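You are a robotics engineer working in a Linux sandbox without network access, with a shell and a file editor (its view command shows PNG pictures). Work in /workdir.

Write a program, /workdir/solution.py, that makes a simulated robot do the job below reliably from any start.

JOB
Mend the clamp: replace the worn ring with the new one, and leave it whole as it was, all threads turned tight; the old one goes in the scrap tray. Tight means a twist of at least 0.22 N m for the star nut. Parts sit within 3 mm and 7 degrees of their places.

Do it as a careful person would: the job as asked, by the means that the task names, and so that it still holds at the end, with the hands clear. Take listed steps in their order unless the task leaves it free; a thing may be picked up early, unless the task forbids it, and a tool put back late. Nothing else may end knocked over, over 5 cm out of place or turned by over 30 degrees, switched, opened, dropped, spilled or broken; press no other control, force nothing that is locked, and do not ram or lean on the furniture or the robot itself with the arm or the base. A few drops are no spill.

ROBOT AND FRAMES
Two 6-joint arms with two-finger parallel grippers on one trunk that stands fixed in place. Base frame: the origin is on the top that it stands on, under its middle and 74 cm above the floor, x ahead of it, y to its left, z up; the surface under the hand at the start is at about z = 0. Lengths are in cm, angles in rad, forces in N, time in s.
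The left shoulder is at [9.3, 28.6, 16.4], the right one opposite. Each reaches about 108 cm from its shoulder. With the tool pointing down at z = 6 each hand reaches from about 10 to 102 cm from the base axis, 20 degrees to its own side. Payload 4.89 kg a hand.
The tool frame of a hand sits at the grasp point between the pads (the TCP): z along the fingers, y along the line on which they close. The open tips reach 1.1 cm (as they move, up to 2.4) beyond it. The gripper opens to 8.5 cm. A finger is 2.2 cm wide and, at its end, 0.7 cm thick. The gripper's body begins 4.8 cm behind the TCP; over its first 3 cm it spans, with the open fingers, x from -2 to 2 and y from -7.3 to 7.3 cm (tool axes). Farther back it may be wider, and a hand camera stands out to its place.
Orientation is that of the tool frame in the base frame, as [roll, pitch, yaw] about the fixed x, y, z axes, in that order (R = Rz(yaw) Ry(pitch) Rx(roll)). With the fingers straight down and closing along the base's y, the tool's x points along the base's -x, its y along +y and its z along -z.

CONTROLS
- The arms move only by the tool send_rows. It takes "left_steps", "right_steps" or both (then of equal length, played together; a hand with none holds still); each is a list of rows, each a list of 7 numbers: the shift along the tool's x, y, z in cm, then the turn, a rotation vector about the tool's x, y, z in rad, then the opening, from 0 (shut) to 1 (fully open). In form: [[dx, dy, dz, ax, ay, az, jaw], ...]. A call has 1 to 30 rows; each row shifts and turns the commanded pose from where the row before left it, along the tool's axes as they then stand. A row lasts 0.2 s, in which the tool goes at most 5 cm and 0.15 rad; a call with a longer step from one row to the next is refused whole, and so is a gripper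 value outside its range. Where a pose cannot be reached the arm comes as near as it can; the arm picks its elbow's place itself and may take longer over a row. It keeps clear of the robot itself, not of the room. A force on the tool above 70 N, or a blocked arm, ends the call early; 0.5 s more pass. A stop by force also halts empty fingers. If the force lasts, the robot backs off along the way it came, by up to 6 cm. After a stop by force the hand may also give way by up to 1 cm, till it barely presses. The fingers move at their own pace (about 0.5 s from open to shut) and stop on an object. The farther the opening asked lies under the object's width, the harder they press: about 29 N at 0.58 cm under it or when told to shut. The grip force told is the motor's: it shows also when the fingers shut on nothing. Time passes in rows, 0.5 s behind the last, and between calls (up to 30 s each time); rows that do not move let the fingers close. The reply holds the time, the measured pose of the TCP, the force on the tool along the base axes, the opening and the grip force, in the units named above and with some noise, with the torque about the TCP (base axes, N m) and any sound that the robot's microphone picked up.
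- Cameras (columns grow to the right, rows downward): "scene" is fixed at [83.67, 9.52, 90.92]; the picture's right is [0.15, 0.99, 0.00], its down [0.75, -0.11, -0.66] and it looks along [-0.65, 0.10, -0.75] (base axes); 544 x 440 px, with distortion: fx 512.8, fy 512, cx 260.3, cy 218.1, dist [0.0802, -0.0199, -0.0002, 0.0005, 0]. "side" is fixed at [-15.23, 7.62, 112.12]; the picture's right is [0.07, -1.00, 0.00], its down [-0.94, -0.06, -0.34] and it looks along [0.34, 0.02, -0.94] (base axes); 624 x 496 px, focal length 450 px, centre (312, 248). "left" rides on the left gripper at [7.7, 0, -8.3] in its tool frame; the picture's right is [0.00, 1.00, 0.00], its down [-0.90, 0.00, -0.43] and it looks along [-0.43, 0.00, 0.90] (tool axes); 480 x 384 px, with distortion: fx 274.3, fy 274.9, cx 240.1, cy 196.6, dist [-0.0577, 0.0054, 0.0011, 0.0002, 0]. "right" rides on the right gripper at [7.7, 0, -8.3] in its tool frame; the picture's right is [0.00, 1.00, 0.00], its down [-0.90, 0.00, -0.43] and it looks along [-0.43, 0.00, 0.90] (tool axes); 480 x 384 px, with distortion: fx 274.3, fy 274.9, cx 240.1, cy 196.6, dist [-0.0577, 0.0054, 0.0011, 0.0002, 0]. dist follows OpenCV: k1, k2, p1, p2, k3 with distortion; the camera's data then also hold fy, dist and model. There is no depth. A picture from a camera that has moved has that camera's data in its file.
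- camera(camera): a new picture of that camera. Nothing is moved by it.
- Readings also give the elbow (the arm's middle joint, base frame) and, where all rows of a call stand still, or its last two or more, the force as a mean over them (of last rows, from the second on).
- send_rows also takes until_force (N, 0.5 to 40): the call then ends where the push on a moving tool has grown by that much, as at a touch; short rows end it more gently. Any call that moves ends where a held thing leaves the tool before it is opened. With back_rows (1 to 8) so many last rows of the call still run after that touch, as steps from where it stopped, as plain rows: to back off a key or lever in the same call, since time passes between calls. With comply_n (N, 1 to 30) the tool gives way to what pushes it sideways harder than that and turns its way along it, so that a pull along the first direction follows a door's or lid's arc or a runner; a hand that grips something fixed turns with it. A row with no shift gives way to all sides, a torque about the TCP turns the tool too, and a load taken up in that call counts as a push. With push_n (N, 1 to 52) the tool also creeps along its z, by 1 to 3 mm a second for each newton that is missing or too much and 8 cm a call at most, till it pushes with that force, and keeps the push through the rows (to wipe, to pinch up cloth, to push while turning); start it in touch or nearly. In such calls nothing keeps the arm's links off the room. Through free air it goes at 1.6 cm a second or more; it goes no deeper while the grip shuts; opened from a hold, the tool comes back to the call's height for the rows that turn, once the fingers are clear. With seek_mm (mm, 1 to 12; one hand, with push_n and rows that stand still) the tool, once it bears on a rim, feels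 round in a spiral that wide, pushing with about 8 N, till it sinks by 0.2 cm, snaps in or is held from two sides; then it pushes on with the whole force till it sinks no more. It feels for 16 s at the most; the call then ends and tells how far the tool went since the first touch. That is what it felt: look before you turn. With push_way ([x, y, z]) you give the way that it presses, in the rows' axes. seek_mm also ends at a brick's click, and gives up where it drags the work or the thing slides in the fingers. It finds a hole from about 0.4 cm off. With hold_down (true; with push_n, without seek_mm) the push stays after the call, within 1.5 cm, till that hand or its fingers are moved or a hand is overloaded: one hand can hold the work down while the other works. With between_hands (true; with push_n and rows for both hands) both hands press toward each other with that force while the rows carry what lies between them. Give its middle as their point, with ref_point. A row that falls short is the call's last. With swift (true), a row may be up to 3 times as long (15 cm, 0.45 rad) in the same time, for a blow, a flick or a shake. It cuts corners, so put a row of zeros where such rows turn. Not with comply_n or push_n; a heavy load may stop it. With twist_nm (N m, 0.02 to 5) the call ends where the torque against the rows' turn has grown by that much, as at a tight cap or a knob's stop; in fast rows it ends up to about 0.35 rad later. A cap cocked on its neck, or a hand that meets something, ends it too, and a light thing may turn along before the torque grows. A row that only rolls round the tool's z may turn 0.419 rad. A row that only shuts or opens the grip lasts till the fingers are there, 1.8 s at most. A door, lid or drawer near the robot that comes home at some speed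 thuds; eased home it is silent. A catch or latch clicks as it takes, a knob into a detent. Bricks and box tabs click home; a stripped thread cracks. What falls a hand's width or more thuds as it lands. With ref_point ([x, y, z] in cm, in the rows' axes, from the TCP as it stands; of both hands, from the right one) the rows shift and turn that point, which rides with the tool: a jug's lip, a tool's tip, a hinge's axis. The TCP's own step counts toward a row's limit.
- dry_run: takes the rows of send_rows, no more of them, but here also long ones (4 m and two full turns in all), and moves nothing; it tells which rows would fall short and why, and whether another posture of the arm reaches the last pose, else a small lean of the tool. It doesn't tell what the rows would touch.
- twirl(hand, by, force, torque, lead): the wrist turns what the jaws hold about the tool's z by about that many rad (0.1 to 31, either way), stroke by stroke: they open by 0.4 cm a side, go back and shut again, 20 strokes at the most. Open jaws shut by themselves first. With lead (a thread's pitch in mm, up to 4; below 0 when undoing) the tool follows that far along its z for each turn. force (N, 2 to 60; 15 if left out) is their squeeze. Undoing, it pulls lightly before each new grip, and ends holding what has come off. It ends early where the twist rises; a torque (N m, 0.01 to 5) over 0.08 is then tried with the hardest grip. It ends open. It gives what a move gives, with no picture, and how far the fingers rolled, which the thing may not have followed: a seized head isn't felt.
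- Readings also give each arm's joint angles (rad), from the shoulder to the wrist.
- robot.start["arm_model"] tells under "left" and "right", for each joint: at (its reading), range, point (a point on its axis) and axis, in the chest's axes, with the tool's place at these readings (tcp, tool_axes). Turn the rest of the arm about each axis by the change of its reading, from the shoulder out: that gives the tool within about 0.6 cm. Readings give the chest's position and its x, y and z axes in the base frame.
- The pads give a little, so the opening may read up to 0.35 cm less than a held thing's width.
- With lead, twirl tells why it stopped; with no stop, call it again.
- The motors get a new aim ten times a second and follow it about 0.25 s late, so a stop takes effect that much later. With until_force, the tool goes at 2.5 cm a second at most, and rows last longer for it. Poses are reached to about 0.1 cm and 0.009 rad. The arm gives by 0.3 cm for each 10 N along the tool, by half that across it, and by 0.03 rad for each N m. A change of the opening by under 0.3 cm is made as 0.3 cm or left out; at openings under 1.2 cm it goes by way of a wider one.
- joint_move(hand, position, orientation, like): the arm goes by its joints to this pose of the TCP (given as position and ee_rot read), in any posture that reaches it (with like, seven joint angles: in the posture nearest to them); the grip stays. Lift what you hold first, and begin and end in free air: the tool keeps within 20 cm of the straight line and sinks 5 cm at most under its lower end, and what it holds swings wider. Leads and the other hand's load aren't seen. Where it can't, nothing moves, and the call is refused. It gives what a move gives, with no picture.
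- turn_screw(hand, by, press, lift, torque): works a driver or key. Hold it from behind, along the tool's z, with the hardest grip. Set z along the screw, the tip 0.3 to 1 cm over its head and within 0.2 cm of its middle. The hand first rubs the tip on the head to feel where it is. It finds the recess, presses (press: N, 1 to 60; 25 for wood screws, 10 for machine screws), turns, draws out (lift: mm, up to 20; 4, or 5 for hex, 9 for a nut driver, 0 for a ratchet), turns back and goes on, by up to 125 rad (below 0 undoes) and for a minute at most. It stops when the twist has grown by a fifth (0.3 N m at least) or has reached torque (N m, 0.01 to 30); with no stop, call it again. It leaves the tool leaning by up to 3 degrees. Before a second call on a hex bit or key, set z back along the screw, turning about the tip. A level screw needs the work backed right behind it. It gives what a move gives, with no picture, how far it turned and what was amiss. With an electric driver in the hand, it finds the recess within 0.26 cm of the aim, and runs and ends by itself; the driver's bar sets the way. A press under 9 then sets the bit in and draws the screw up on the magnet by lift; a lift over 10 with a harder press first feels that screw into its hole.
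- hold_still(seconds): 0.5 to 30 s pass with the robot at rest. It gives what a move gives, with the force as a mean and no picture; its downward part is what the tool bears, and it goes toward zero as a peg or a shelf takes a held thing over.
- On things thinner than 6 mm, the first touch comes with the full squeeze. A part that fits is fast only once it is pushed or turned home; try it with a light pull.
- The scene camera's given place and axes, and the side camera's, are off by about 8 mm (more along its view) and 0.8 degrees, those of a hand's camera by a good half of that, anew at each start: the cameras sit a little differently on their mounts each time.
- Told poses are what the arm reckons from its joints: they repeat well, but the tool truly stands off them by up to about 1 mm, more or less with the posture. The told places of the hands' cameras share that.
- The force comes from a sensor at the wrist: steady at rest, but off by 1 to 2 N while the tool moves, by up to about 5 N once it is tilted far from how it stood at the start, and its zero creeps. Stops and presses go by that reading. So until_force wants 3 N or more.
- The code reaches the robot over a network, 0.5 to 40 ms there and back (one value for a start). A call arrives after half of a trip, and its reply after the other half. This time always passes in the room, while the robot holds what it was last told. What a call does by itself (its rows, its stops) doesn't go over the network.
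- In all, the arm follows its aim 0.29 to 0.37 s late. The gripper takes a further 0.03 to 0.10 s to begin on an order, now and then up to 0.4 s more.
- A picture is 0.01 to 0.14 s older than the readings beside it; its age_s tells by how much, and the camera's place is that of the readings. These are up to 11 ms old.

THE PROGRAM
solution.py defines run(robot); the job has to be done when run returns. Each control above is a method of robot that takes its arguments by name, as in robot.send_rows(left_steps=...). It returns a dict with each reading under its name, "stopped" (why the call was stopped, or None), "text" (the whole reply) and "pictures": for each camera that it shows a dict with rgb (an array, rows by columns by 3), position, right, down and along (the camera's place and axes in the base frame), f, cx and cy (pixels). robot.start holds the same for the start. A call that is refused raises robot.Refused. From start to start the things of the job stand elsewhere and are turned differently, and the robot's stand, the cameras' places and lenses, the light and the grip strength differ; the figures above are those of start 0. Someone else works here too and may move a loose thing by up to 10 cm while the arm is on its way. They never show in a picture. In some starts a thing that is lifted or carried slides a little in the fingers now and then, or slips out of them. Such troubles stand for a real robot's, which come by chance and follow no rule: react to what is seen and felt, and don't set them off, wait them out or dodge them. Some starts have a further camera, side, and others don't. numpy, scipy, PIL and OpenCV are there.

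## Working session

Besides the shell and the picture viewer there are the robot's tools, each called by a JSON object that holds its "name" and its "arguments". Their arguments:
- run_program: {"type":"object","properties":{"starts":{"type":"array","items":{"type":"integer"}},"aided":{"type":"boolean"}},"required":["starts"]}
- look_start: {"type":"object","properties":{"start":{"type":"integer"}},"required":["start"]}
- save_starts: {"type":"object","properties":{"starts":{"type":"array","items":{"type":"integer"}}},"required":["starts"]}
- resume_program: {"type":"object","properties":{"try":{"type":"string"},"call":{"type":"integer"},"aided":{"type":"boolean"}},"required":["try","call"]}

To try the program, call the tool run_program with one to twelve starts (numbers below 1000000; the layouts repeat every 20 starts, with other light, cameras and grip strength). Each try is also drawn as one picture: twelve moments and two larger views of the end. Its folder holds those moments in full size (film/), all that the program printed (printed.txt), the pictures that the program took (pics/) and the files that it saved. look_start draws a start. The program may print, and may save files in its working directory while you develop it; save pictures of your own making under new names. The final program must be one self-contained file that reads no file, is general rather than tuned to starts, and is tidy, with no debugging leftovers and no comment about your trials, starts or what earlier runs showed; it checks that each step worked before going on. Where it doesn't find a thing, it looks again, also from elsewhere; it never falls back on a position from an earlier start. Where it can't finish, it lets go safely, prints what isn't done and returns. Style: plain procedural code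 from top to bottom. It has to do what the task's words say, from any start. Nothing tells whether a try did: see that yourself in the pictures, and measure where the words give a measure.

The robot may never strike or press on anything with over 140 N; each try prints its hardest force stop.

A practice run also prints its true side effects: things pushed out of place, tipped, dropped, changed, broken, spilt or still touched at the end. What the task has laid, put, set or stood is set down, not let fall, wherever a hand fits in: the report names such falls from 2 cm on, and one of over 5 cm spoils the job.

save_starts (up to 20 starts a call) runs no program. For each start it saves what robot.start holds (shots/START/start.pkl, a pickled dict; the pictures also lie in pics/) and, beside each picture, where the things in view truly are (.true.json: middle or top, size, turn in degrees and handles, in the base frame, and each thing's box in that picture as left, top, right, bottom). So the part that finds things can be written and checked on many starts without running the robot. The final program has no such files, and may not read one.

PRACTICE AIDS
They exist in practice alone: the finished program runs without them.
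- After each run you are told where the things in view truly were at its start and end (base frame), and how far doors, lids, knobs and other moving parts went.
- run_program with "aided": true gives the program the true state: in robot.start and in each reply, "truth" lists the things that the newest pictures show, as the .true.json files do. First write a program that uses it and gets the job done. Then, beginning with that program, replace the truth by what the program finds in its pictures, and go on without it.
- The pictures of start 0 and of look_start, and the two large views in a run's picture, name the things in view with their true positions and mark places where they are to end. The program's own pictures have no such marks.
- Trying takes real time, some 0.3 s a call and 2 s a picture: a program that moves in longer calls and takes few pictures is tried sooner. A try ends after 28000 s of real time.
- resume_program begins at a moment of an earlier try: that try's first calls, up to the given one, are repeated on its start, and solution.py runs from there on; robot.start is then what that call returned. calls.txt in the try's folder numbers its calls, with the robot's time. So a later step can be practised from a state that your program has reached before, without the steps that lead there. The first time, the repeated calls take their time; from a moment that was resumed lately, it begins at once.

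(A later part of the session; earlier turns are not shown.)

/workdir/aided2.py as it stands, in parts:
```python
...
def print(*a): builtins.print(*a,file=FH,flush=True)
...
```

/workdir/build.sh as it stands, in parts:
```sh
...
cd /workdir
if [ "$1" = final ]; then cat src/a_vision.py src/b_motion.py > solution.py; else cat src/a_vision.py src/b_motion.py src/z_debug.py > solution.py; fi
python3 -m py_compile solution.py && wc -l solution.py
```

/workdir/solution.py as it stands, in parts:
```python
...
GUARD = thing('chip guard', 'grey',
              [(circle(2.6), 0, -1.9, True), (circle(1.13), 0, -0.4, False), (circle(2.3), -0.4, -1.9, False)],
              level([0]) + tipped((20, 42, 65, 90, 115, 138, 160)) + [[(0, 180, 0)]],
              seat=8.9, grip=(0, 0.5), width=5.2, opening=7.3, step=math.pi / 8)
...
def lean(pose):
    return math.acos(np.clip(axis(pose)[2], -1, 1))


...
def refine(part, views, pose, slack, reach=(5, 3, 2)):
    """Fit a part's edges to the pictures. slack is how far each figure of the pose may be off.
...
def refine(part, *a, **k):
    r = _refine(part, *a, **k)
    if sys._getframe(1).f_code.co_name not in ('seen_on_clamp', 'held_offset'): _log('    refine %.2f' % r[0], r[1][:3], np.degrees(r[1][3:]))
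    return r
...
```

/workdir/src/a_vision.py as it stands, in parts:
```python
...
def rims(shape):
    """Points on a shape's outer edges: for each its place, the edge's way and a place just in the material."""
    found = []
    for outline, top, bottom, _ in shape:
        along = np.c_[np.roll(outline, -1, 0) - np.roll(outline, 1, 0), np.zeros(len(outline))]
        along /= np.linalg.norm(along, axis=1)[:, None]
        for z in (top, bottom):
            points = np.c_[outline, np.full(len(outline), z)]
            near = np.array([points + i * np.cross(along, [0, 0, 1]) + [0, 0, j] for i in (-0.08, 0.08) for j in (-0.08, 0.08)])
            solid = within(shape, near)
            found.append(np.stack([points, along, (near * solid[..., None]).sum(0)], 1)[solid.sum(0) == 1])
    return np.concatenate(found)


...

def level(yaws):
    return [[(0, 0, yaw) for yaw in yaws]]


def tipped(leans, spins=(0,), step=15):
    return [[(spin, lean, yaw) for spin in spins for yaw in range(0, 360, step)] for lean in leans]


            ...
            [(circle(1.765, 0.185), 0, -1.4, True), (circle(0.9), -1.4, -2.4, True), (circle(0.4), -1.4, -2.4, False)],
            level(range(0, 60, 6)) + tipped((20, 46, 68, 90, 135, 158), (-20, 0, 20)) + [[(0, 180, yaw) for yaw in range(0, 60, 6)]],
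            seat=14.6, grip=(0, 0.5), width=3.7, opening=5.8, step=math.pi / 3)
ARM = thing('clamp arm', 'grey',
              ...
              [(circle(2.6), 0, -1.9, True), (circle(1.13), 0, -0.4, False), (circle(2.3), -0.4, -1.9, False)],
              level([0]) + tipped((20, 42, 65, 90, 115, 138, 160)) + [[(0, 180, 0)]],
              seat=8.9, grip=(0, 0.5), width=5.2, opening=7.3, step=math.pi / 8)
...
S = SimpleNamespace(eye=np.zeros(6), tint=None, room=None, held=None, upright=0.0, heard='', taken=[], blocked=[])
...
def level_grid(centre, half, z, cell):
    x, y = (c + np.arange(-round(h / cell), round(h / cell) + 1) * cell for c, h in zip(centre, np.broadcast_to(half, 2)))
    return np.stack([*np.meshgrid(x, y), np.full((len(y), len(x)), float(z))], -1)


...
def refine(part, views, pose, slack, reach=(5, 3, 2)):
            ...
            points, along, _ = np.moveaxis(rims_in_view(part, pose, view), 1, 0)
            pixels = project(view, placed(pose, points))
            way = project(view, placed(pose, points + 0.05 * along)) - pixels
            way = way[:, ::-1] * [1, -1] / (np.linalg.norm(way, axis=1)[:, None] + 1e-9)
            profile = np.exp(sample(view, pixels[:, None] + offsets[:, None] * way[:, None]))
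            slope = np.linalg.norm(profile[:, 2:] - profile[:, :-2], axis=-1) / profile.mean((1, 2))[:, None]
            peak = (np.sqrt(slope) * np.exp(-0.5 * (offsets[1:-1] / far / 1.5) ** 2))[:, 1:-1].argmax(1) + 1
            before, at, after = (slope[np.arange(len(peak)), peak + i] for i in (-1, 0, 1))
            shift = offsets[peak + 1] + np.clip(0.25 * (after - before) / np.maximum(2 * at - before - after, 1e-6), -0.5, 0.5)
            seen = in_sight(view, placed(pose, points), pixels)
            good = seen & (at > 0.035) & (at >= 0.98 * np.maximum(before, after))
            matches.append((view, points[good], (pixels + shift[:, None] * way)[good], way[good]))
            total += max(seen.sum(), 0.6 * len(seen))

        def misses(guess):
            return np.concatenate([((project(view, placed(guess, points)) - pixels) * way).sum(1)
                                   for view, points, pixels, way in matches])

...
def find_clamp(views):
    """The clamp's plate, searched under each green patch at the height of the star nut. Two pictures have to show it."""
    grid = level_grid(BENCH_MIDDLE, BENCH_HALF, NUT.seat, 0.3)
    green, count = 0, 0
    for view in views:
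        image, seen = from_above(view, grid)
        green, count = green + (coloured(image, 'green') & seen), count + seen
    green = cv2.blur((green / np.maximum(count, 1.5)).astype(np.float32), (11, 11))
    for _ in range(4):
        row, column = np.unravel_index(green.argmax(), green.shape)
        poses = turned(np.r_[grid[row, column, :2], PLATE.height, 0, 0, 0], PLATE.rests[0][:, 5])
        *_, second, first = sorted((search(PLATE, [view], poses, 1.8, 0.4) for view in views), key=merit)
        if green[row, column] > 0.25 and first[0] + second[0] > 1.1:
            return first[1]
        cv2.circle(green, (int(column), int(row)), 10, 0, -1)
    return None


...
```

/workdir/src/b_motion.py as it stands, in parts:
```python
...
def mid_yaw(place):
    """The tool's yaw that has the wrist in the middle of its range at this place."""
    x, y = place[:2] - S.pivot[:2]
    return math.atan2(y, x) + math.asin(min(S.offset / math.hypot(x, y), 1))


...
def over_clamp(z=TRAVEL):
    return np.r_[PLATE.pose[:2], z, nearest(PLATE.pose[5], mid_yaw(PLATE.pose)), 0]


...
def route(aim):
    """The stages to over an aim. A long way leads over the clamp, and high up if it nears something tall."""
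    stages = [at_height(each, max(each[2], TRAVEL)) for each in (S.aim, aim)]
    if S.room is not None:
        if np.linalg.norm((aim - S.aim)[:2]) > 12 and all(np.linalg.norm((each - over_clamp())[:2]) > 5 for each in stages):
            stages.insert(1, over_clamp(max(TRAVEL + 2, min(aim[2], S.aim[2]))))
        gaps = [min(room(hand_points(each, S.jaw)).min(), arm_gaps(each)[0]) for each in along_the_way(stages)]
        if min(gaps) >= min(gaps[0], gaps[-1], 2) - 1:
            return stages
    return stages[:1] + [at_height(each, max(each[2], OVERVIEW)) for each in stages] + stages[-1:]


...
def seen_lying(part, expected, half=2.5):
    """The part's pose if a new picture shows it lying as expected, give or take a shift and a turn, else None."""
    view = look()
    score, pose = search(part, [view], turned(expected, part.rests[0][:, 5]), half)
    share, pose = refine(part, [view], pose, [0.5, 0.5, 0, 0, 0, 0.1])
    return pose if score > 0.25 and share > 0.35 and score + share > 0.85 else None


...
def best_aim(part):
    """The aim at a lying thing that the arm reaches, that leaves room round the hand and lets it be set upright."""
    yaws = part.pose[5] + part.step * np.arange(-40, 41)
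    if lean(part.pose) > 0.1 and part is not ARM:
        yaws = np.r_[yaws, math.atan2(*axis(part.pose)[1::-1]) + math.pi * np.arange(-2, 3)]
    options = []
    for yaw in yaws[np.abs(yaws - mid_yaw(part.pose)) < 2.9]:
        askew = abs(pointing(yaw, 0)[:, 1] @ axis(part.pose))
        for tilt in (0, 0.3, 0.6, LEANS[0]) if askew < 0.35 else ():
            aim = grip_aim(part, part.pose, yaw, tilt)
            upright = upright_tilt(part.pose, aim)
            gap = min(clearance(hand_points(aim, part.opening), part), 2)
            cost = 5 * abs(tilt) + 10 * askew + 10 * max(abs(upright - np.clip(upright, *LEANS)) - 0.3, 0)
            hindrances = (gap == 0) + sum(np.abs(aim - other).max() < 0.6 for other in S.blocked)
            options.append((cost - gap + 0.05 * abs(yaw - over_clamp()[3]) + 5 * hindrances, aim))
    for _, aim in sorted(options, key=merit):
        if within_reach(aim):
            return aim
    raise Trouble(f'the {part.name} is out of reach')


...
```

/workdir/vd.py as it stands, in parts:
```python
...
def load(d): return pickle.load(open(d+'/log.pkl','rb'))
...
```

```bash
cd /workdir && python3 - <<'EOF'
a=open('src/a_vision.py').read(); b=open('src/b_motion.py').read()
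def rep(s, old, new):
    assert s.count(old)==1, (s.count(old), old)
    return s.replace(old,new)
a=rep(a,"""            near = np.array([points + i * np.cross(along, [0, 0, 1]) + [0, 0, j] for i in (-0.08, 0.08) for j in (-0.08, 0.08)])
""","""            across = np.cross(along, [0, 0, 1])
            near = np.array([points + i * across + [0, 0, j] for i in (-0.08, 0.08) for j in (-0.08, 0.08)])
""")
a=rep(a,"""            level(range(0, 60, 6)) + tipped((20, 46, 68, 90, 135, 158), (-20, 0, 20)) + [[(0, 180, yaw) for yaw in range(0, 60, 6)]],
""","""            level(range(0, 60, 6)) + tipped((20, 46, 68, 90, 135, 158), (-20, 0, 20)) + level(range(0, 60, 6), 180),
""")
a=rep(a,"""def level(yaws):
    return [[(0, 0, yaw) for yaw in yaws]]
""","""def level(yaws, flip=0):
    return [[(0, flip, yaw) for yaw in yaws]]
""")
a=rep(a,"""160)) + [[(0, 180, 0)]],""","""160)) + level([0], 180),""")
a=rep(a,"""    x, y = (c + np.arange(-round(h / cell), round(h / cell) + 1) * cell for c, h in zip(centre, np.broadcast_to(half, 2)))
""","""    counts = np.rint(np.broadcast_to(half, 2) / cell)
    x, y = (middle + np.arange(-count, count + 1) * cell for middle, count in zip(centre, counts))
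""")
a=rep(a,"""            shift = offsets[peak + 1] + np.clip(0.25 * (after - before) / np.maximum(2 * at - before - after, 1e-6), -0.5, 0.5)
""","""            bend = np.maximum(2 * at - before - after, 1e-6)
            shift = offsets[peak + 1] + np.clip(0.25 * (after - before) / bend, -0.5, 0.5)
""")
a=rep(a,'''"""The clamp's plate, searched under each green patch at the height of the star nut. Two pictures have to show it."""''',
 '''"""The clamp's plate, searched under each green patch at the star nut's height. Two pictures have to show it."""''')
b=rep(b,"""        if np.linalg.norm((aim - S.aim)[:2]) > 12 and all(np.linalg.norm((each - over_clamp())[:2]) > 5 for each in stages):
""","""        off_clamp = all(np.linalg.norm((each - over_clamp())[:2]) > 5 for each in stages)
        if off_clamp and np.linalg.norm((aim - S.aim)[:2]) > 12:
""")
open('src/a_vision.py','w').write(a); open('src/b_motion.py','w').write(b)
EOF
./build.sh && awk 'length>120{print FILENAME": "FNR": "length}' src/a_vision.py src/b_motion.py; timeout 500 python3 t18.py; ./build.sh final; python3 -m pyflakes solution.py 2>&1 | head
```

```text
1184 solution.py
0.36556684970855713 [40.69 -9.19  2.62  1.55  0.16  3.14] (np.float64(0.676923076923077), array([40.68, -9.15,  2.62,  1.55,  0.16,  3.13])) 0.05927538871765137
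0.36556684970855713 [40.69 -9.19  2.62  1.55  0.16  3.14] (np.float64(0.676923076923077), array([40.68, -9.15,  2.62,  1.55,  0.16,  3.13])) 0.7788803577423096
runs/027_start107 clamp arm [38.3, -1.5, 1.3] 90 62 s [(0.54, [38.0, -1.0]), (0.47, [19.0, -24.0]), (0.4, [19.0, -28.0]), (0.34, [44.0, -11.0])]
runs/026_start64 clamp arm [14.2, -8.6, 1.5] 0 59 s [(0.6, [14.0, -8.0]), (0.59, [14.0, -9.0]), (0.43, [49.0, -16.0]), (0.29, [20.0, -30.0])]
runs/027_start107 chip guard [6.5, -11.6, 1.0] 180 23 s [(0.57, [6.0, -12.0]), (0.41, [20.0, -22.0]), (0.3, [7.0, 1.0]), (0.29, [20.0, -28.0])]
runs/027_start104 chip guard [9.4, -3.2, 1.0] 180 25 s [(0.67, [9.0, -3.0]), (0.36, [11.0, -3.0]), (0.35, [21.0, -20.0]), (0.33, [29.0, 22.0])]
1125 solution.py
python3.13: No module named pyflakes
```

{"name": "run_program", "arguments": {"starts": [200,201,202,203,204,205,206,207,208,209,210,215]}}

```text
start 200: the program ran to its end; ended at 718 s after 197 calls; force stops 0; side effects: none; picture: runs/028_start200/film.png
truly, at the start (base frame, cm): new ring middle [3.7, 14.0, 0.7], turned -11.0 degrees; clamp arm middle [22.5, 4.4, 11.9], turned -90.0 degrees; chip guard middle [22.5, 8.0, 8.0], turned -90.0 degrees; star nut middle [22.5, 8.0, 13.4], turned -90.0 degrees; swing scrap top [21.5, -16.0, 0.4], turned -90.0 degrees; leaflet middle [47.1, 13.9, 13.3], turned -85.0 degrees
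truly, at the end (base frame, cm): new ring middle [22.5, 8.0, 7.7], turned -56.0 degrees; clamp arm middle [22.5, 4.4, 11.9], turned -90.0 degrees; chip guard middle [22.5, 8.0, 8.0], turned -89.0 degrees; star nut middle [22.5, 8.0, 13.4], turned 83.0 degrees; worn ring middle [21.6, -15.8, 1.1], turned -90.0 degrees; swing scrap top [21.5, -16.0, 0.4], turned -90.0 degrees; leaflet middle [47.1, 13.9, 13.3], turned -85.0 degrees; scrap tray middle [21.5, -16.0, 1.5], turned -90.0 degrees
The clamp is mended.

start 201: the program ran to its end; ended at 786 s after 234 calls; force stops 0; side effects: none; picture: runs/028_start201/film.png
truly, at the start (base frame, cm): new ring middle [16.9, -0.5, 0.7], turned 6.0 degrees; clamp arm middle [27.5, -5.6, 11.9], turned -90.0 degrees; chip guard middle [27.5, -2.0, 8.0], turned -90.0 degrees; star nut middle [27.5, -2.0, 13.4], turned -90.0 degrees; swing scrap top [26.5, -26.0, 0.4], turned -90.0 degrees; leaflet middle [52.0, -1.5, 13.3], turned -86.0 degrees; leaflet middle [90.1, -3.0, 13.3], turned 90.0 degrees; scrap tray middle [26.5, -26.0, 1.5], turned -90.0 degrees
truly, at the end (base frame, cm): clamp arm middle [27.5, -5.6, 11.9], turned -90.0 degrees; chip guard middle [27.5, -2.0, 8.0], turned -103.0 degrees; star nut middle [27.5, -2.0, 13.4], turned 90.0 degrees; worn ring middle [26.5, -25.8, 1.1], turned -90.0 degrees; swing scrap top [26.5, -26.0, 0.4], turned -90.0 degrees; leaflet middle [52.0, -1.5, 13.3], turned -86.0 degrees; scrap tray middle [26.5, -26.0, 1.5], turned -90.0 degrees
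Trying again: the chip guard slipped out of the fingers
The clamp is mended.

start 202: the program ran to its end; ended at 719 s after 194 calls; force stops 0; side effects: none; picture: runs/028_start202/film.png
truly, at the start (base frame, cm): new ring middle [34.4, 29.4, 0.7], turned 90.0 degrees; clamp arm middle [27.5, -0.6, 11.9], turned -90.0 degrees; chip guard middle [27.5, 3.0, 8.0], turned -90.0 degrees; star nut middle [27.5, 3.0, 13.4], turned -90.0 degrees; swing scrap top [26.5, -21.0, 0.4], turned -90.0 degrees; leaflet middle [56.1, 16.0, 13.3], turned -97.0 degrees
truly, at the end (base frame, cm): new ring middle [27.5, 3.0, 7.7], turned 90.0 degrees; clamp arm middle [27.5, -0.6, 11.9], turned -90.0 degrees; chip guard middle [27.5, 3.0, 8.0], turned -84.0 degrees; star nut middle [27.5, 3.0, 13.4], turned 94.0 degrees; worn ring middle [26.5, -20.9, 1.1], turned -90.0 degrees; swing scrap top [26.5, -21.0, 0.4], turned -90.0 degrees; leaflet middle [56.1, 16.0, 13.3], turned -97.0 degrees; scrap tray middle [26.5, -21.0, 1.5], turned -90.0 degrees
The clamp is mended.

start 203: the program ran to its end; ended at 729 s after 203 calls; force stops 0; side effects: none; picture: runs/028_start203/film.png
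truly, at the start (base frame, cm): new ring middle [13.7, 5.3, 0.7], turned 59.0 degrees; clamp arm middle [27.5, 9.4, 11.9], turned -90.0 degrees; chip guard middle [27.5, 13.0, 8.0], turned -90.0 degrees; star nut middle [27.5, 13.0, 13.4], turned -90.0 degrees; swing scrap top [26.5, -11.0, 0.4], turned -90.0 degrees; leaflet middle [60.7, 14.9, 13.3], turned -101.0 degrees; scrap tray middle [26.5, -11.0, 1.5], turned -90.0 degrees
truly, at the end (base frame, cm): clamp arm middle [27.6, 9.4, 11.9], turned -90.0 degrees; chip guard middle [27.5, 13.0, 8.0], turned -80.0 degrees; star nut middle [27.5, 13.0, 13.4], turned 89.0 degrees; worn ring middle [26.4, -11.2, 1.1], turned -91.0 degrees; swing scrap top [26.5, -11.0, 0.4], turned -90.0 degrees; scrap tray middle [26.5, -11.0, 1.5], turned -90.0 degrees; leaflet middle [60.7, 14.9, 13.3], turned -101.0 degrees
The clamp is mended.

start 204: the program ran to its end; ended at 742 s after 199 calls; force stops 0; side effects: none; picture: runs/028_start204/film.png
truly, at the start (base frame, cm): new ring middle [21.9, 21.1, 0.7], turned 135.0 degrees; clamp arm middle [27.5, -0.6, 11.9], turned -90.0 degrees; chip guard middle [27.5, 3.0, 8.0], turned -90.0 degrees; star nut middle [27.5, 3.0, 13.4], turned -90.0 degrees; swing scrap top [26.5, -21.0, 0.4], turned -90.0 degrees; leaflet middle [54.0, 1.7, 13.3], turned -75.0 degrees; scrap tray middle [26.5, -21.0, 1.5], turned -90.0 degrees
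truly, at the end (base frame, cm): new ring middle [27.5, 3.0, 7.7], turned 137.0 degrees; clamp arm middle [27.5, -0.6, 11.9], turned -90.0 degrees; chip guard middle [27.5, 3.0, 8.0], turned -89.0 degrees; star nut middle [27.5, 3.0, 13.4], turned 92.0 degrees; worn ring middle [26.5, -21.1, 1.1], turned -90.0 degrees; swing scrap top [26.5, -21.0, 0.4], turned -90.0 degrees; leaflet middle [54.0, 1.7, 13.3], turned -75.0 degrees; scrap tray middle [26.5, -21.0, 1.5], turned -90.0 degrees
The clamp is mended.

start 205: the program ran to its end; ended at 715 s after 199 calls; force stops 0; side effects: none; picture: runs/028_start205/film.png
truly, at the start (base frame, cm): new ring middle [1.3, 10.0, 0.7], turned 144.0 degrees; clamp arm middle [17.5, -0.6, 11.9], turned -90.0 degrees; chip guard middle [17.5, 3.0, 8.0], turned -90.0 degrees; star nut middle [17.5, 3.0, 13.4], turned -90.0 degrees; swing scrap top [16.5, -21.0, 0.4], turned -90.0 degrees; leaflet middle [49.3, 4.0, 13.3], turned -95.0 degrees; leaflet middle [80.1, 2.0, 13.3], turned 90.0 degrees
truly, at the end (base frame, cm): new ring middle [17.5, 3.0, 7.7], turned 165.0 degrees; clamp arm middle [17.5, -0.6, 11.9], turned -90.0 degrees; chip guard middle [17.5, 3.0, 8.0], turned -97.0 degrees; star nut middle [17.5, 3.0, 13.4], turned 100.0 degrees; worn ring middle [16.4, -21.1, 1.1], turned -103.0 degrees; swing scrap top [16.5, -21.0, 0.4], turned -90.0 degrees; leaflet middle [49.3, 4.0, 13.3], turned -95.0 degrees; scrap tray middle [16.5, -21.0, 1.5], turned -90.0 degrees
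The clamp is mended.

start 206: the program ran to its end; ended at 796 s after 247 calls; force stops 0; side effects: none; picture: runs/028_start206/film.png
truly, at the start (base frame, cm): new ring middle [20.1, 32.8, 0.7], turned -136.0 degrees; clamp arm middle [27.5, 9.4, 11.9], turned -90.0 degrees; chip guard middle [27.5, 13.0, 8.0], turned -90.0 degrees; star nut middle [27.5, 13.0, 13.4], turned -90.0 degrees; swing scrap top [26.5, -11.0, 0.4], turned -90.0 degrees; leaflet middle [48.8, 24.4, 13.3], turned -89.0 degrees
truly, at the end (base frame, cm): new ring middle [27.5, 13.0, 7.7], turned 157.0 degrees; clamp arm middle [27.6, 9.4, 11.9], turned -90.0 degrees; chip guard middle [27.5, 13.0, 8.0], turned -85.0 degrees; star nut middle [27.5, 13.0, 13.4], turned 88.0 degrees; worn ring middle [26.5, -11.1, 1.1], turned -90.0 degrees; swing scrap top [26.5, -11.0, 0.4], turned -90.0 degrees; leaflet middle [48.8, 24.4, 13.3], turned -89.0 degrees; scrap tray middle [26.5, -11.0, 1.5], turned -90.0 degrees
The clamp is mended.

start 207: the program ran to its end; ended at 797 s after 250 calls; force stops 0; side effects: none; picture: runs/028_start207/film.png
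truly, at the start (base frame, cm): new ring middle [34.9, 9.1, 0.7], turned -111.0 degrees; clamp arm middle [27.5, -5.6, 11.9], turned -90.0 degrees; chip guard middle [27.5, -2.0, 8.0], turned -90.0 degrees; star nut middle [27.5, -2.0, 13.4], turned -90.0 degrees; swing scrap top [26.5, -26.0, 0.4], turned -90.0 degrees; leaflet middle [51.1, 3.1, 13.3], turned -84.0 degrees
truly, at the end (base frame, cm): new ring middle [27.5, -2.0, 7.7], turned -89.0 degrees; clamp arm middle [27.5, -5.6, 11.9], turned -90.0 degrees; chip guard middle [27.5, -2.0, 8.0], turned -119.0 degrees; star nut middle [27.5, -2.0, 13.4], turned 90.0 degrees; worn ring middle [26.5, -25.9, 1.1], turned -90.0 degrees; swing scrap top [26.5, -26.0, 0.4], turned -90.0 degrees; leaflet middle [51.1, 3.1, 13.3], turned -84.0 degrees; scrap tray middle [26.5, -26.0, 1.5], turned -90.0 degrees
The clamp is mended.

start 208: the program ran to its end; ended at 687 s after 194 calls; force stops 0; side effects: none; picture: runs/028_start208/film.png
truly, at the start (base frame, cm): new ring middle [7.8, 10.3, 0.7], turned 15.0 degrees; clamp arm middle [22.5, 4.4, 11.9], turned -90.0 degrees; chip guard middle [22.5, 8.0, 8.0], turned -90.0 degrees; star nut middle [22.5, 8.0, 13.4], turned -90.0 degrees; swing scrap top [21.5, -16.0, 0.4], turned -90.0 degrees; leaflet middle [52.2, 18.7, 13.3], turned -85.0 degrees; leaflet middle [85.1, 7.0, 13.3], turned 90.0 degrees
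truly, at the end (base frame, cm): clamp arm middle [22.6, 4.4, 11.9], turned -90.0 degrees; chip guard middle [22.5, 8.0, 8.0], turned -96.0 degrees; star nut middle [22.5, 8.0, 13.4], turned 85.0 degrees; worn ring middle [21.5, -15.8, 1.1], turned -90.0 degrees; swing scrap top [21.5, -16.0, 0.4], turned -90.0 degrees; leaflet middle [52.2, 18.7, 13.3], turned -85.0 degrees; scrap tray middle [21.5, -16.0, 1.5], turned -90.0 degrees
The clamp is mended.

start 209: the program ran to its end; ended at 724 s after 196 calls; force stops 0; side effects: none; picture: runs/028_start209/film.png
truly, at the start (base frame, cm): new ring middle [21.6, 17.2, 0.7], turned 68.0 degrees; clamp arm middle [22.5, -0.6, 11.9], turned -90.0 degrees; chip guard middle [22.5, 3.0, 8.0], turned -90.0 degrees; star nut middle [22.5, 3.0, 13.4], turned -90.0 degrees; swing scrap top [21.5, -21.0, 0.4], turned -90.0 degrees; leaflet middle [53.4, 10.1, 13.3], turned -84.0 degrees
truly, at the end (base frame, cm): new ring middle [22.5, 3.0, 7.7], turned 69.0 degrees; clamp arm middle [22.5, -0.5, 11.9], turned -90.0 degrees; chip guard middle [22.5, 3.0, 8.0], turned -99.0 degrees; star nut middle [22.5, 3.0, 13.4], turned 88.0 degrees; worn ring middle [21.5, -20.8, 1.1], turned -90.0 degrees; swing scrap top [21.5, -21.0, 0.4], turned -90.0 degrees; leaflet middle [53.4, 10.1, 13.3], turned -84.0 degrees; scrap tray middle [21.5, -21.0, 1.5], turned -90.0 degrees
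The clamp is mended.

start 210: the program ran to its end; ended at 702 s after 196 calls; force stops 0; side effects: none; picture: runs/028_start210/film.png
truly, at the start (base frame, cm): new ring middle [24.8, 25.2, 0.7], turned 122.0 degrees; clamp arm middle [22.5, 9.4, 11.9], turned -90.0 degrees; chip guard middle [22.5, 13.0, 8.0], turned -90.0 degrees; star nut middle [22.5, 13.0, 13.4], turned -90.0 degrees; swing scrap top [21.5, -11.0, 0.4], turned -90.0 degrees; leaflet middle [50.5, -0.7, 13.3], turned -104.0 degrees; scrap tray middle [21.5, -11.0, 1.5], turned -90.0 degrees
truly, at the end (base frame, cm): new ring middle [22.5, 13.0, 7.7], turned 121.0 degrees; clamp arm middle [22.5, 9.4, 11.9], turned -90.0 degrees; chip guard middle [22.5, 13.0, 8.0], turned -95.0 degrees; star nut middle [22.5, 13.0, 13.4], turned 84.0 degrees; worn ring middle [21.5, -10.8, 1.1], turned -90.0 degrees; swing scrap top [21.5, -11.0, 0.4], turned -90.0 degrees; leaflet middle [50.5, -0.7, 13.3], turned -104.0 degrees; scrap tray middle [21.5, -11.0, 1.5], turned -90.0 degrees
The clamp is mended.

start 215: the program ran to its end; ended at 711 s after 195 calls; force stops 0; side effects: none; picture: runs/028_start215/film.png
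truly, at the start (base frame, cm): new ring middle [6.8, 6.9, 0.7], turned 162.0 degrees; clamp arm middle [22.5, 9.4, 11.9], turned -90.0 degrees; chip guard middle [22.5, 13.0, 8.0], turned -90.0 degrees; star nut middle [22.5, 13.0, 13.4], turned -90.0 degrees; swing scrap top [21.5, -11.0, 0.4], turned -90.0 degrees; leaflet middle [50.1, 5.7, 13.3], turned -96.0 degrees; leaflet middle [85.1, 12.0, 13.3], turned 90.0 degrees
truly, at the end (base frame, cm): clamp arm middle [22.5, 9.5, 11.9], turned -90.0 degrees; chip guard middle [22.5, 13.0, 8.0], turned -89.0 degrees; star nut middle [22.5, 13.0, 13.4], turned 89.0 degrees; worn ring middle [21.5, -11.1, 1.1], turned -90.0 degrees; swing scrap top [21.5, -11.0, 0.4], turned -90.0 degrees; leaflet middle [50.1, 5.7, 13.3], turned -96.0 degrees; scrap tray middle [21.5, -11.0, 1.5], turned -90.0 degrees
The clamp is mended.
```

```bash
cd /workdir && cat > t19.py <<'EOF'
import pickle,sys
for d in sys.argv[1:]:
    L=pickle.load(open(d+'/log.pkl','rb')); out=[]; prev=None
    for i,e in enumerate(L):
        for t in e['truth']:
            if t['name']=='chip guard' and t['yaw']!=prev:
                prev=t['yaw']; out.append(f"{i}:{e['name'][-28:]}={t['yaw']:.0f}(hand {e['read']['left_ee_rot'][2]*57.3+180:.0f})")
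    print(d,' '.join(out))
EOF
python3 t19.py runs/026_start{1,55,64,65,67,71,72}
```

```text
runs/026_start1 0:survey_look_round_look=-90(hand 270) 22:e_off_park_g_seen_lying_look=-91(hand 270) 34:_slide_on_g_held_offset_look=-105(hand 270)
runs/026_start55 0:survey_look_round_look=-90(hand 270) 23:_slide_on_g_held_offset_look=-93(hand 270)
runs/026_start64 0:survey_look_round_look=-90(hand 270) 23:_slide_on_g_held_offset_look=-99(hand 269)
runs/026_start65 0:survey_look_round_look=-90(hand 270) 23:_slide_on_g_held_offset_look=-93(hand 270)
runs/026_start67 0:survey_look_round_look=-90(hand 270) 23:_slide_on_g_held_offset_look=-56(hand 270)
runs/026_start71 0:survey_look_round_look=-90(hand 270) 35:_slide_on_g_held_offset_look=-96(hand 270) 36:fit_g_seen_on_clamp_look=-97(hand 270)
runs/026_start72 0:survey_look_round_look=-90(hand 270) 23:_slide_on_g_held_offset_look=-85(hand 270)
```

View /workdir/runs/028_start207/film.png

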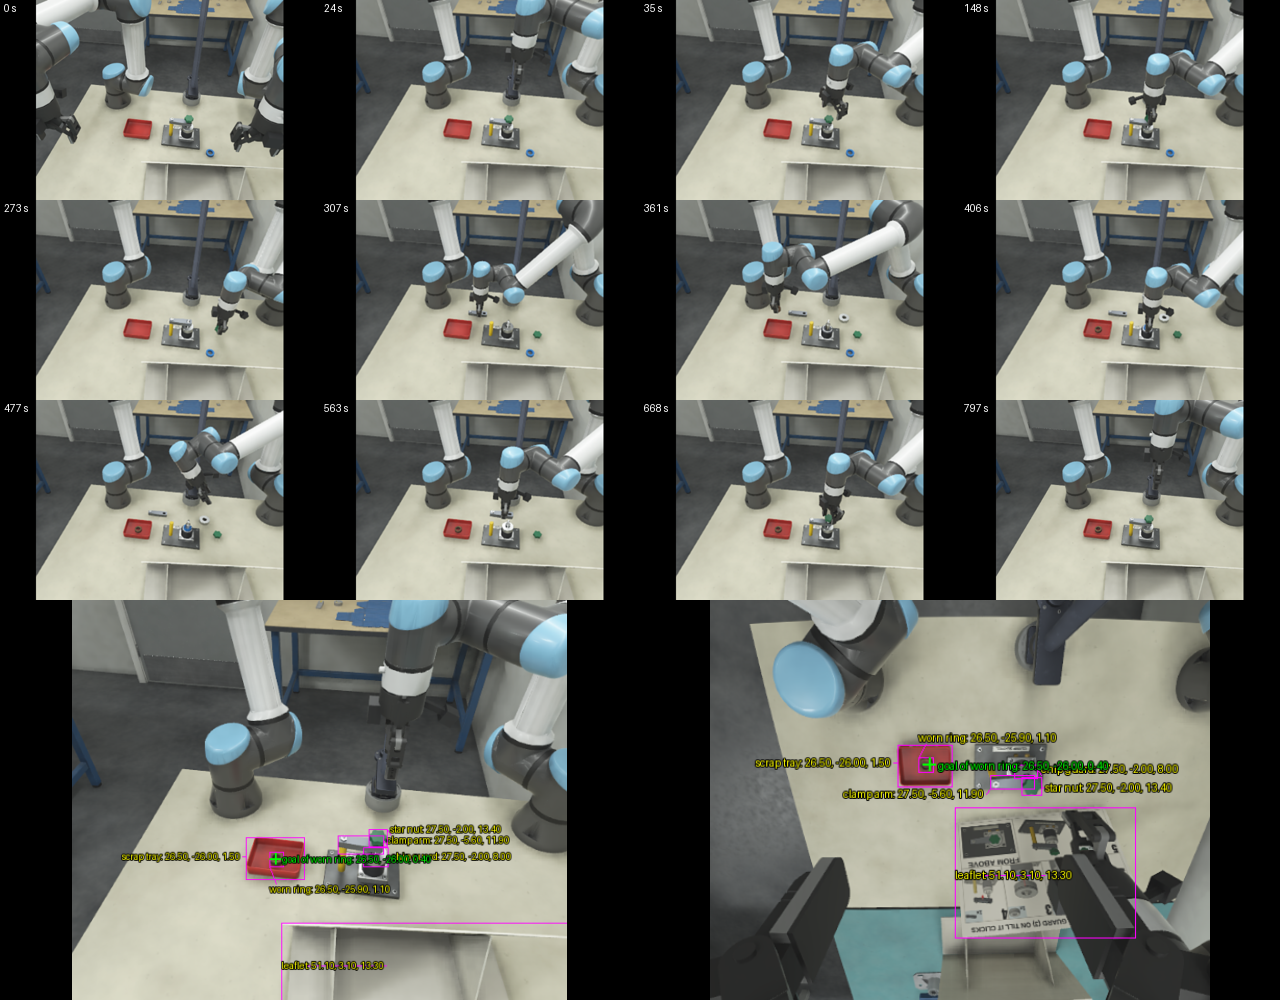

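```bash
cd /workdir && grep -n "twirl" runs/026_start55/log.txt | cut -c1-330; ls runs/028_start207 | head; grep -n "twirl" runs/028_start207/calls.txt | cut -c1-400 | tail -5
```

```text
29:take_off>lift_off>unscrew>twirl 145.6 [22.49, 13.04, 15.46] F [-0.5, -0.9, -0.2] w 5.48  | fingers rolled: -16.057 / strokes: 6
31:take_off>lift_off>unscrew>twirl 208.8 [22.48, 12.95, 15.76] F [-1.1, -0.4, 0.5] w 5.48  | fingers rolled: -12.566 / strokes: 5
33:take_off>lift_off>unscrew>twirl 256.4 [22.51, 12.91, 16.47] F [-1.3, -1.1, -0.4] w 3.72  | fingers rolled: -9.599 / strokes: 4 / stopped: it has come off its thread and is still held
318:fit>tighten>twirl 694.3 [22.48, 12.95, 15.61] F [-1.3, -0.7, -0.3] w 5.48  | fingers rolled: 14.992 / strokes: 7
320:fit>tighten>twirl 749.8 [22.5, 13.01, 15.44] F [-1.4, 0.4, -0.1] w 5.48  | fingers rolled: 14.992 / strokes: 6
322:fit>tighten>twirl 797.6 [22.49, 12.94, 15.36] F [-0.5, -0.5, -0.8] w 5.48  | fingers rolled: 7.557 / strokes: 5 / stopped: the twist at the wrist rose to the torque asked for
324:fit>tighten>twirl 811.3 [22.5, 12.95, 15.38] F [-0.6, 0.0, -0.3] w 5.48  | fingers rolled: 0.087 / strokes: 2 / stopped: the twist at the wrist rose to the torque asked for
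calls.txt
film
film.png
pics
printed.txt
solution.py
30:30 257.2 s twirl
236:236 668.1 s twirl
238:238 723.0 s twirl
240:240 771.4 s twirl
242:242 784.6 s twirl
```

```bash
cd /workdir && python3 - <<'EOF'
import pickle, cv2, numpy as np
L=pickle.load(open('runs/026_start55/log.pkl','rb'))
for i,e in enumerate(L): print(i,e['name'][-45:], end=' | ')
ims=[L[i]['pic']['rgb'] for i in (21,22,23,24)]
im=np.hstack([cv2.resize(x[90:330,110:370],None,fx=1.6,fy=1.6,interpolation=cv2.INTER_CUBIC) for x in ims])
cv2.imwrite('g.png',im[...,::-1])
EOF
```

```text
0 survey_look_round_look | 1 survey_look_round_look | 2 survey_look_round_look | 3 survey_look_round_clamp_look | 4 survey_look_round_clamp_look | 5 survey_look_round_clamp_look | 6 survey_look_round_clamp_look | 7 survey_look_round_clamp_look | 8 survey_look_round_clamp_look | 9 take_off_park_g_seen_lying_look | 10 take_off_park_g_seen_lying_look | 11 take_off_park_g_seen_lying_look | 12 scrap_approach_g_seen_lying_look | 13 scrap_approach_g_seen_lying_look | 14 scrap_g_seen_lying_look | 15 fit_fetch_pick_up_approach_g_seen_lying_look | 16 fit_fetch_pick_up_approach_g_seen_lying_look | 17 fit_fetch_pick_up_approach_g_seen_lying_look | 18 fit_slide_on_g_held_offset_look | 19 fit_g_seen_on_clamp_look | 20 fit_fetch_pick_up_approach_g_seen_lying_look | 21 fit_fetch_pick_up_approach_g_seen_lying_look | 22 fit_fetch_pick_up_approach_g_seen_lying_look | 23 fit_slide_on_g_held_offset_look | 24 fit_g_seen_on_clamp_look | 25 fit_fetch_pick_up_approach_g_seen_lying_look | 26 fit_fetch_pick_up_approach_g_seen_lying_look | 27 fit_fetch_pick_up_approach_g_seen_lying_look | 28 fit_slide_on_g_held_offset_look | 29 fit_g_seen_on_clamp_look | 30 fit_fetch_pick_up_approach_g_seen_lying_look | 31 fit_fetch_pick_up_approach_g_seen_lying_look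 | 32 fit_fetch_pick_up_approach_g_examine_look | 33 fit_fetch_pick_up_approach_g_examine_look | 34 fit_fetch_pick_up_approach_g_examine_look | 35 fetch_pick_up_approach_g_hunt_look_round_look | 36 fetch_pick_up_approach_g_hunt_look_round_look | 37 fetch_pick_up_approach_g_hunt_look_round_look | 38 pick_up_approach_g_hunt_g_examine_look | 39 pick_up_approach_g_hunt_g_examine_look | 40 pick_up_approach_g_hunt_g_examine_look | 41 fit_fetch_pick_up_approach_g_seen_lying_look | 42 fit_fetch_pick_up_approach_g_seen_lying_look | 43 fit_fetch_pick_up_approach_g_seen_lying_look | 44 fit_slide_on_g_held_offset_look | 45 fit_g_seen_on_clamp_look | 
```

View /workdir/g.png

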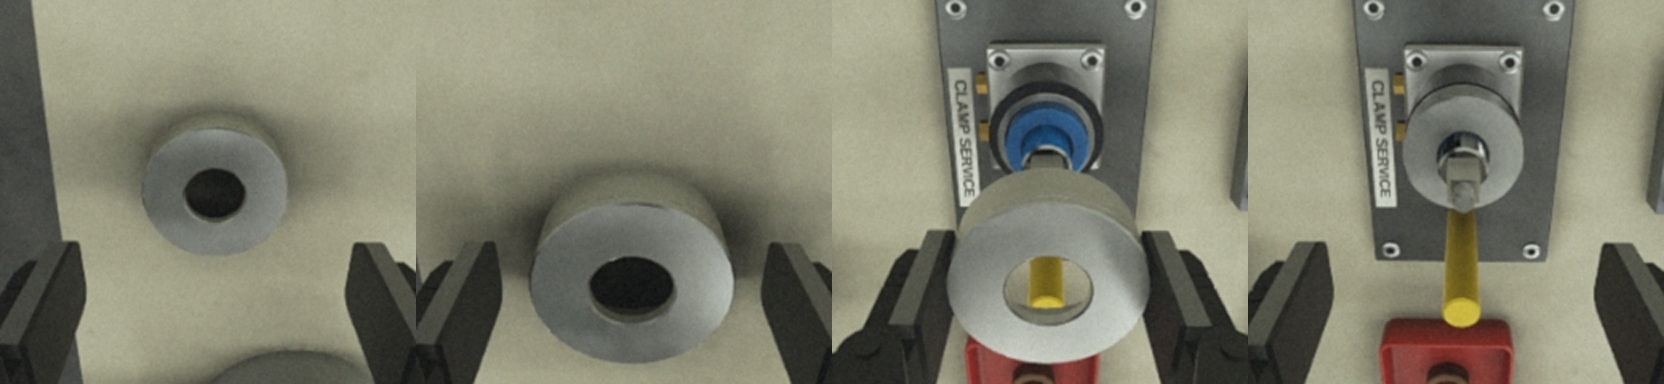

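```bash
cd /workdir && cp solution.py sol_028_ok.py && python3 - <<'EOF'
b=open('src/b_motion.py').read()
def rep(s, old, new):
    assert s.count(old)==1, (s.count(old), old)
    return s.replace(old,new)
b=rep(b,"""    share, pose = refine(part, [view], pose, [0.5, 0.5, 0, 0, 0, 0.1])
""","""    shows_turn = len(part.rests[0]) > 1 or lean(pose) > 0.1
    share, pose = refine(part, [view], pose, [0.5, 0.5, 0, 0, 0, 0.1 * shows_turn])
""")
b=rep(b,"""    options = []
    for yaw in yaws[np.abs(yaws - mid_yaw(part.pose)) < 2.9]:
""","""    wanted = part.pose[5] if part is GUARD else over_clamp()[3]
    options = []
    for yaw in yaws[np.abs(yaws - mid_yaw(part.pose)) < 2.9]:
""")
b=rep(b,"0.05 * abs(yaw - over_clamp()[3]) + 5 * hindrances","0.05 * abs(yaw - wanted) + 5 * hindrances")
open('src/b_motion.py','w').write(b)
EOF
./build.sh && cat src/x_drop.py >> solution.py
```

```text
1186 solution.py
```

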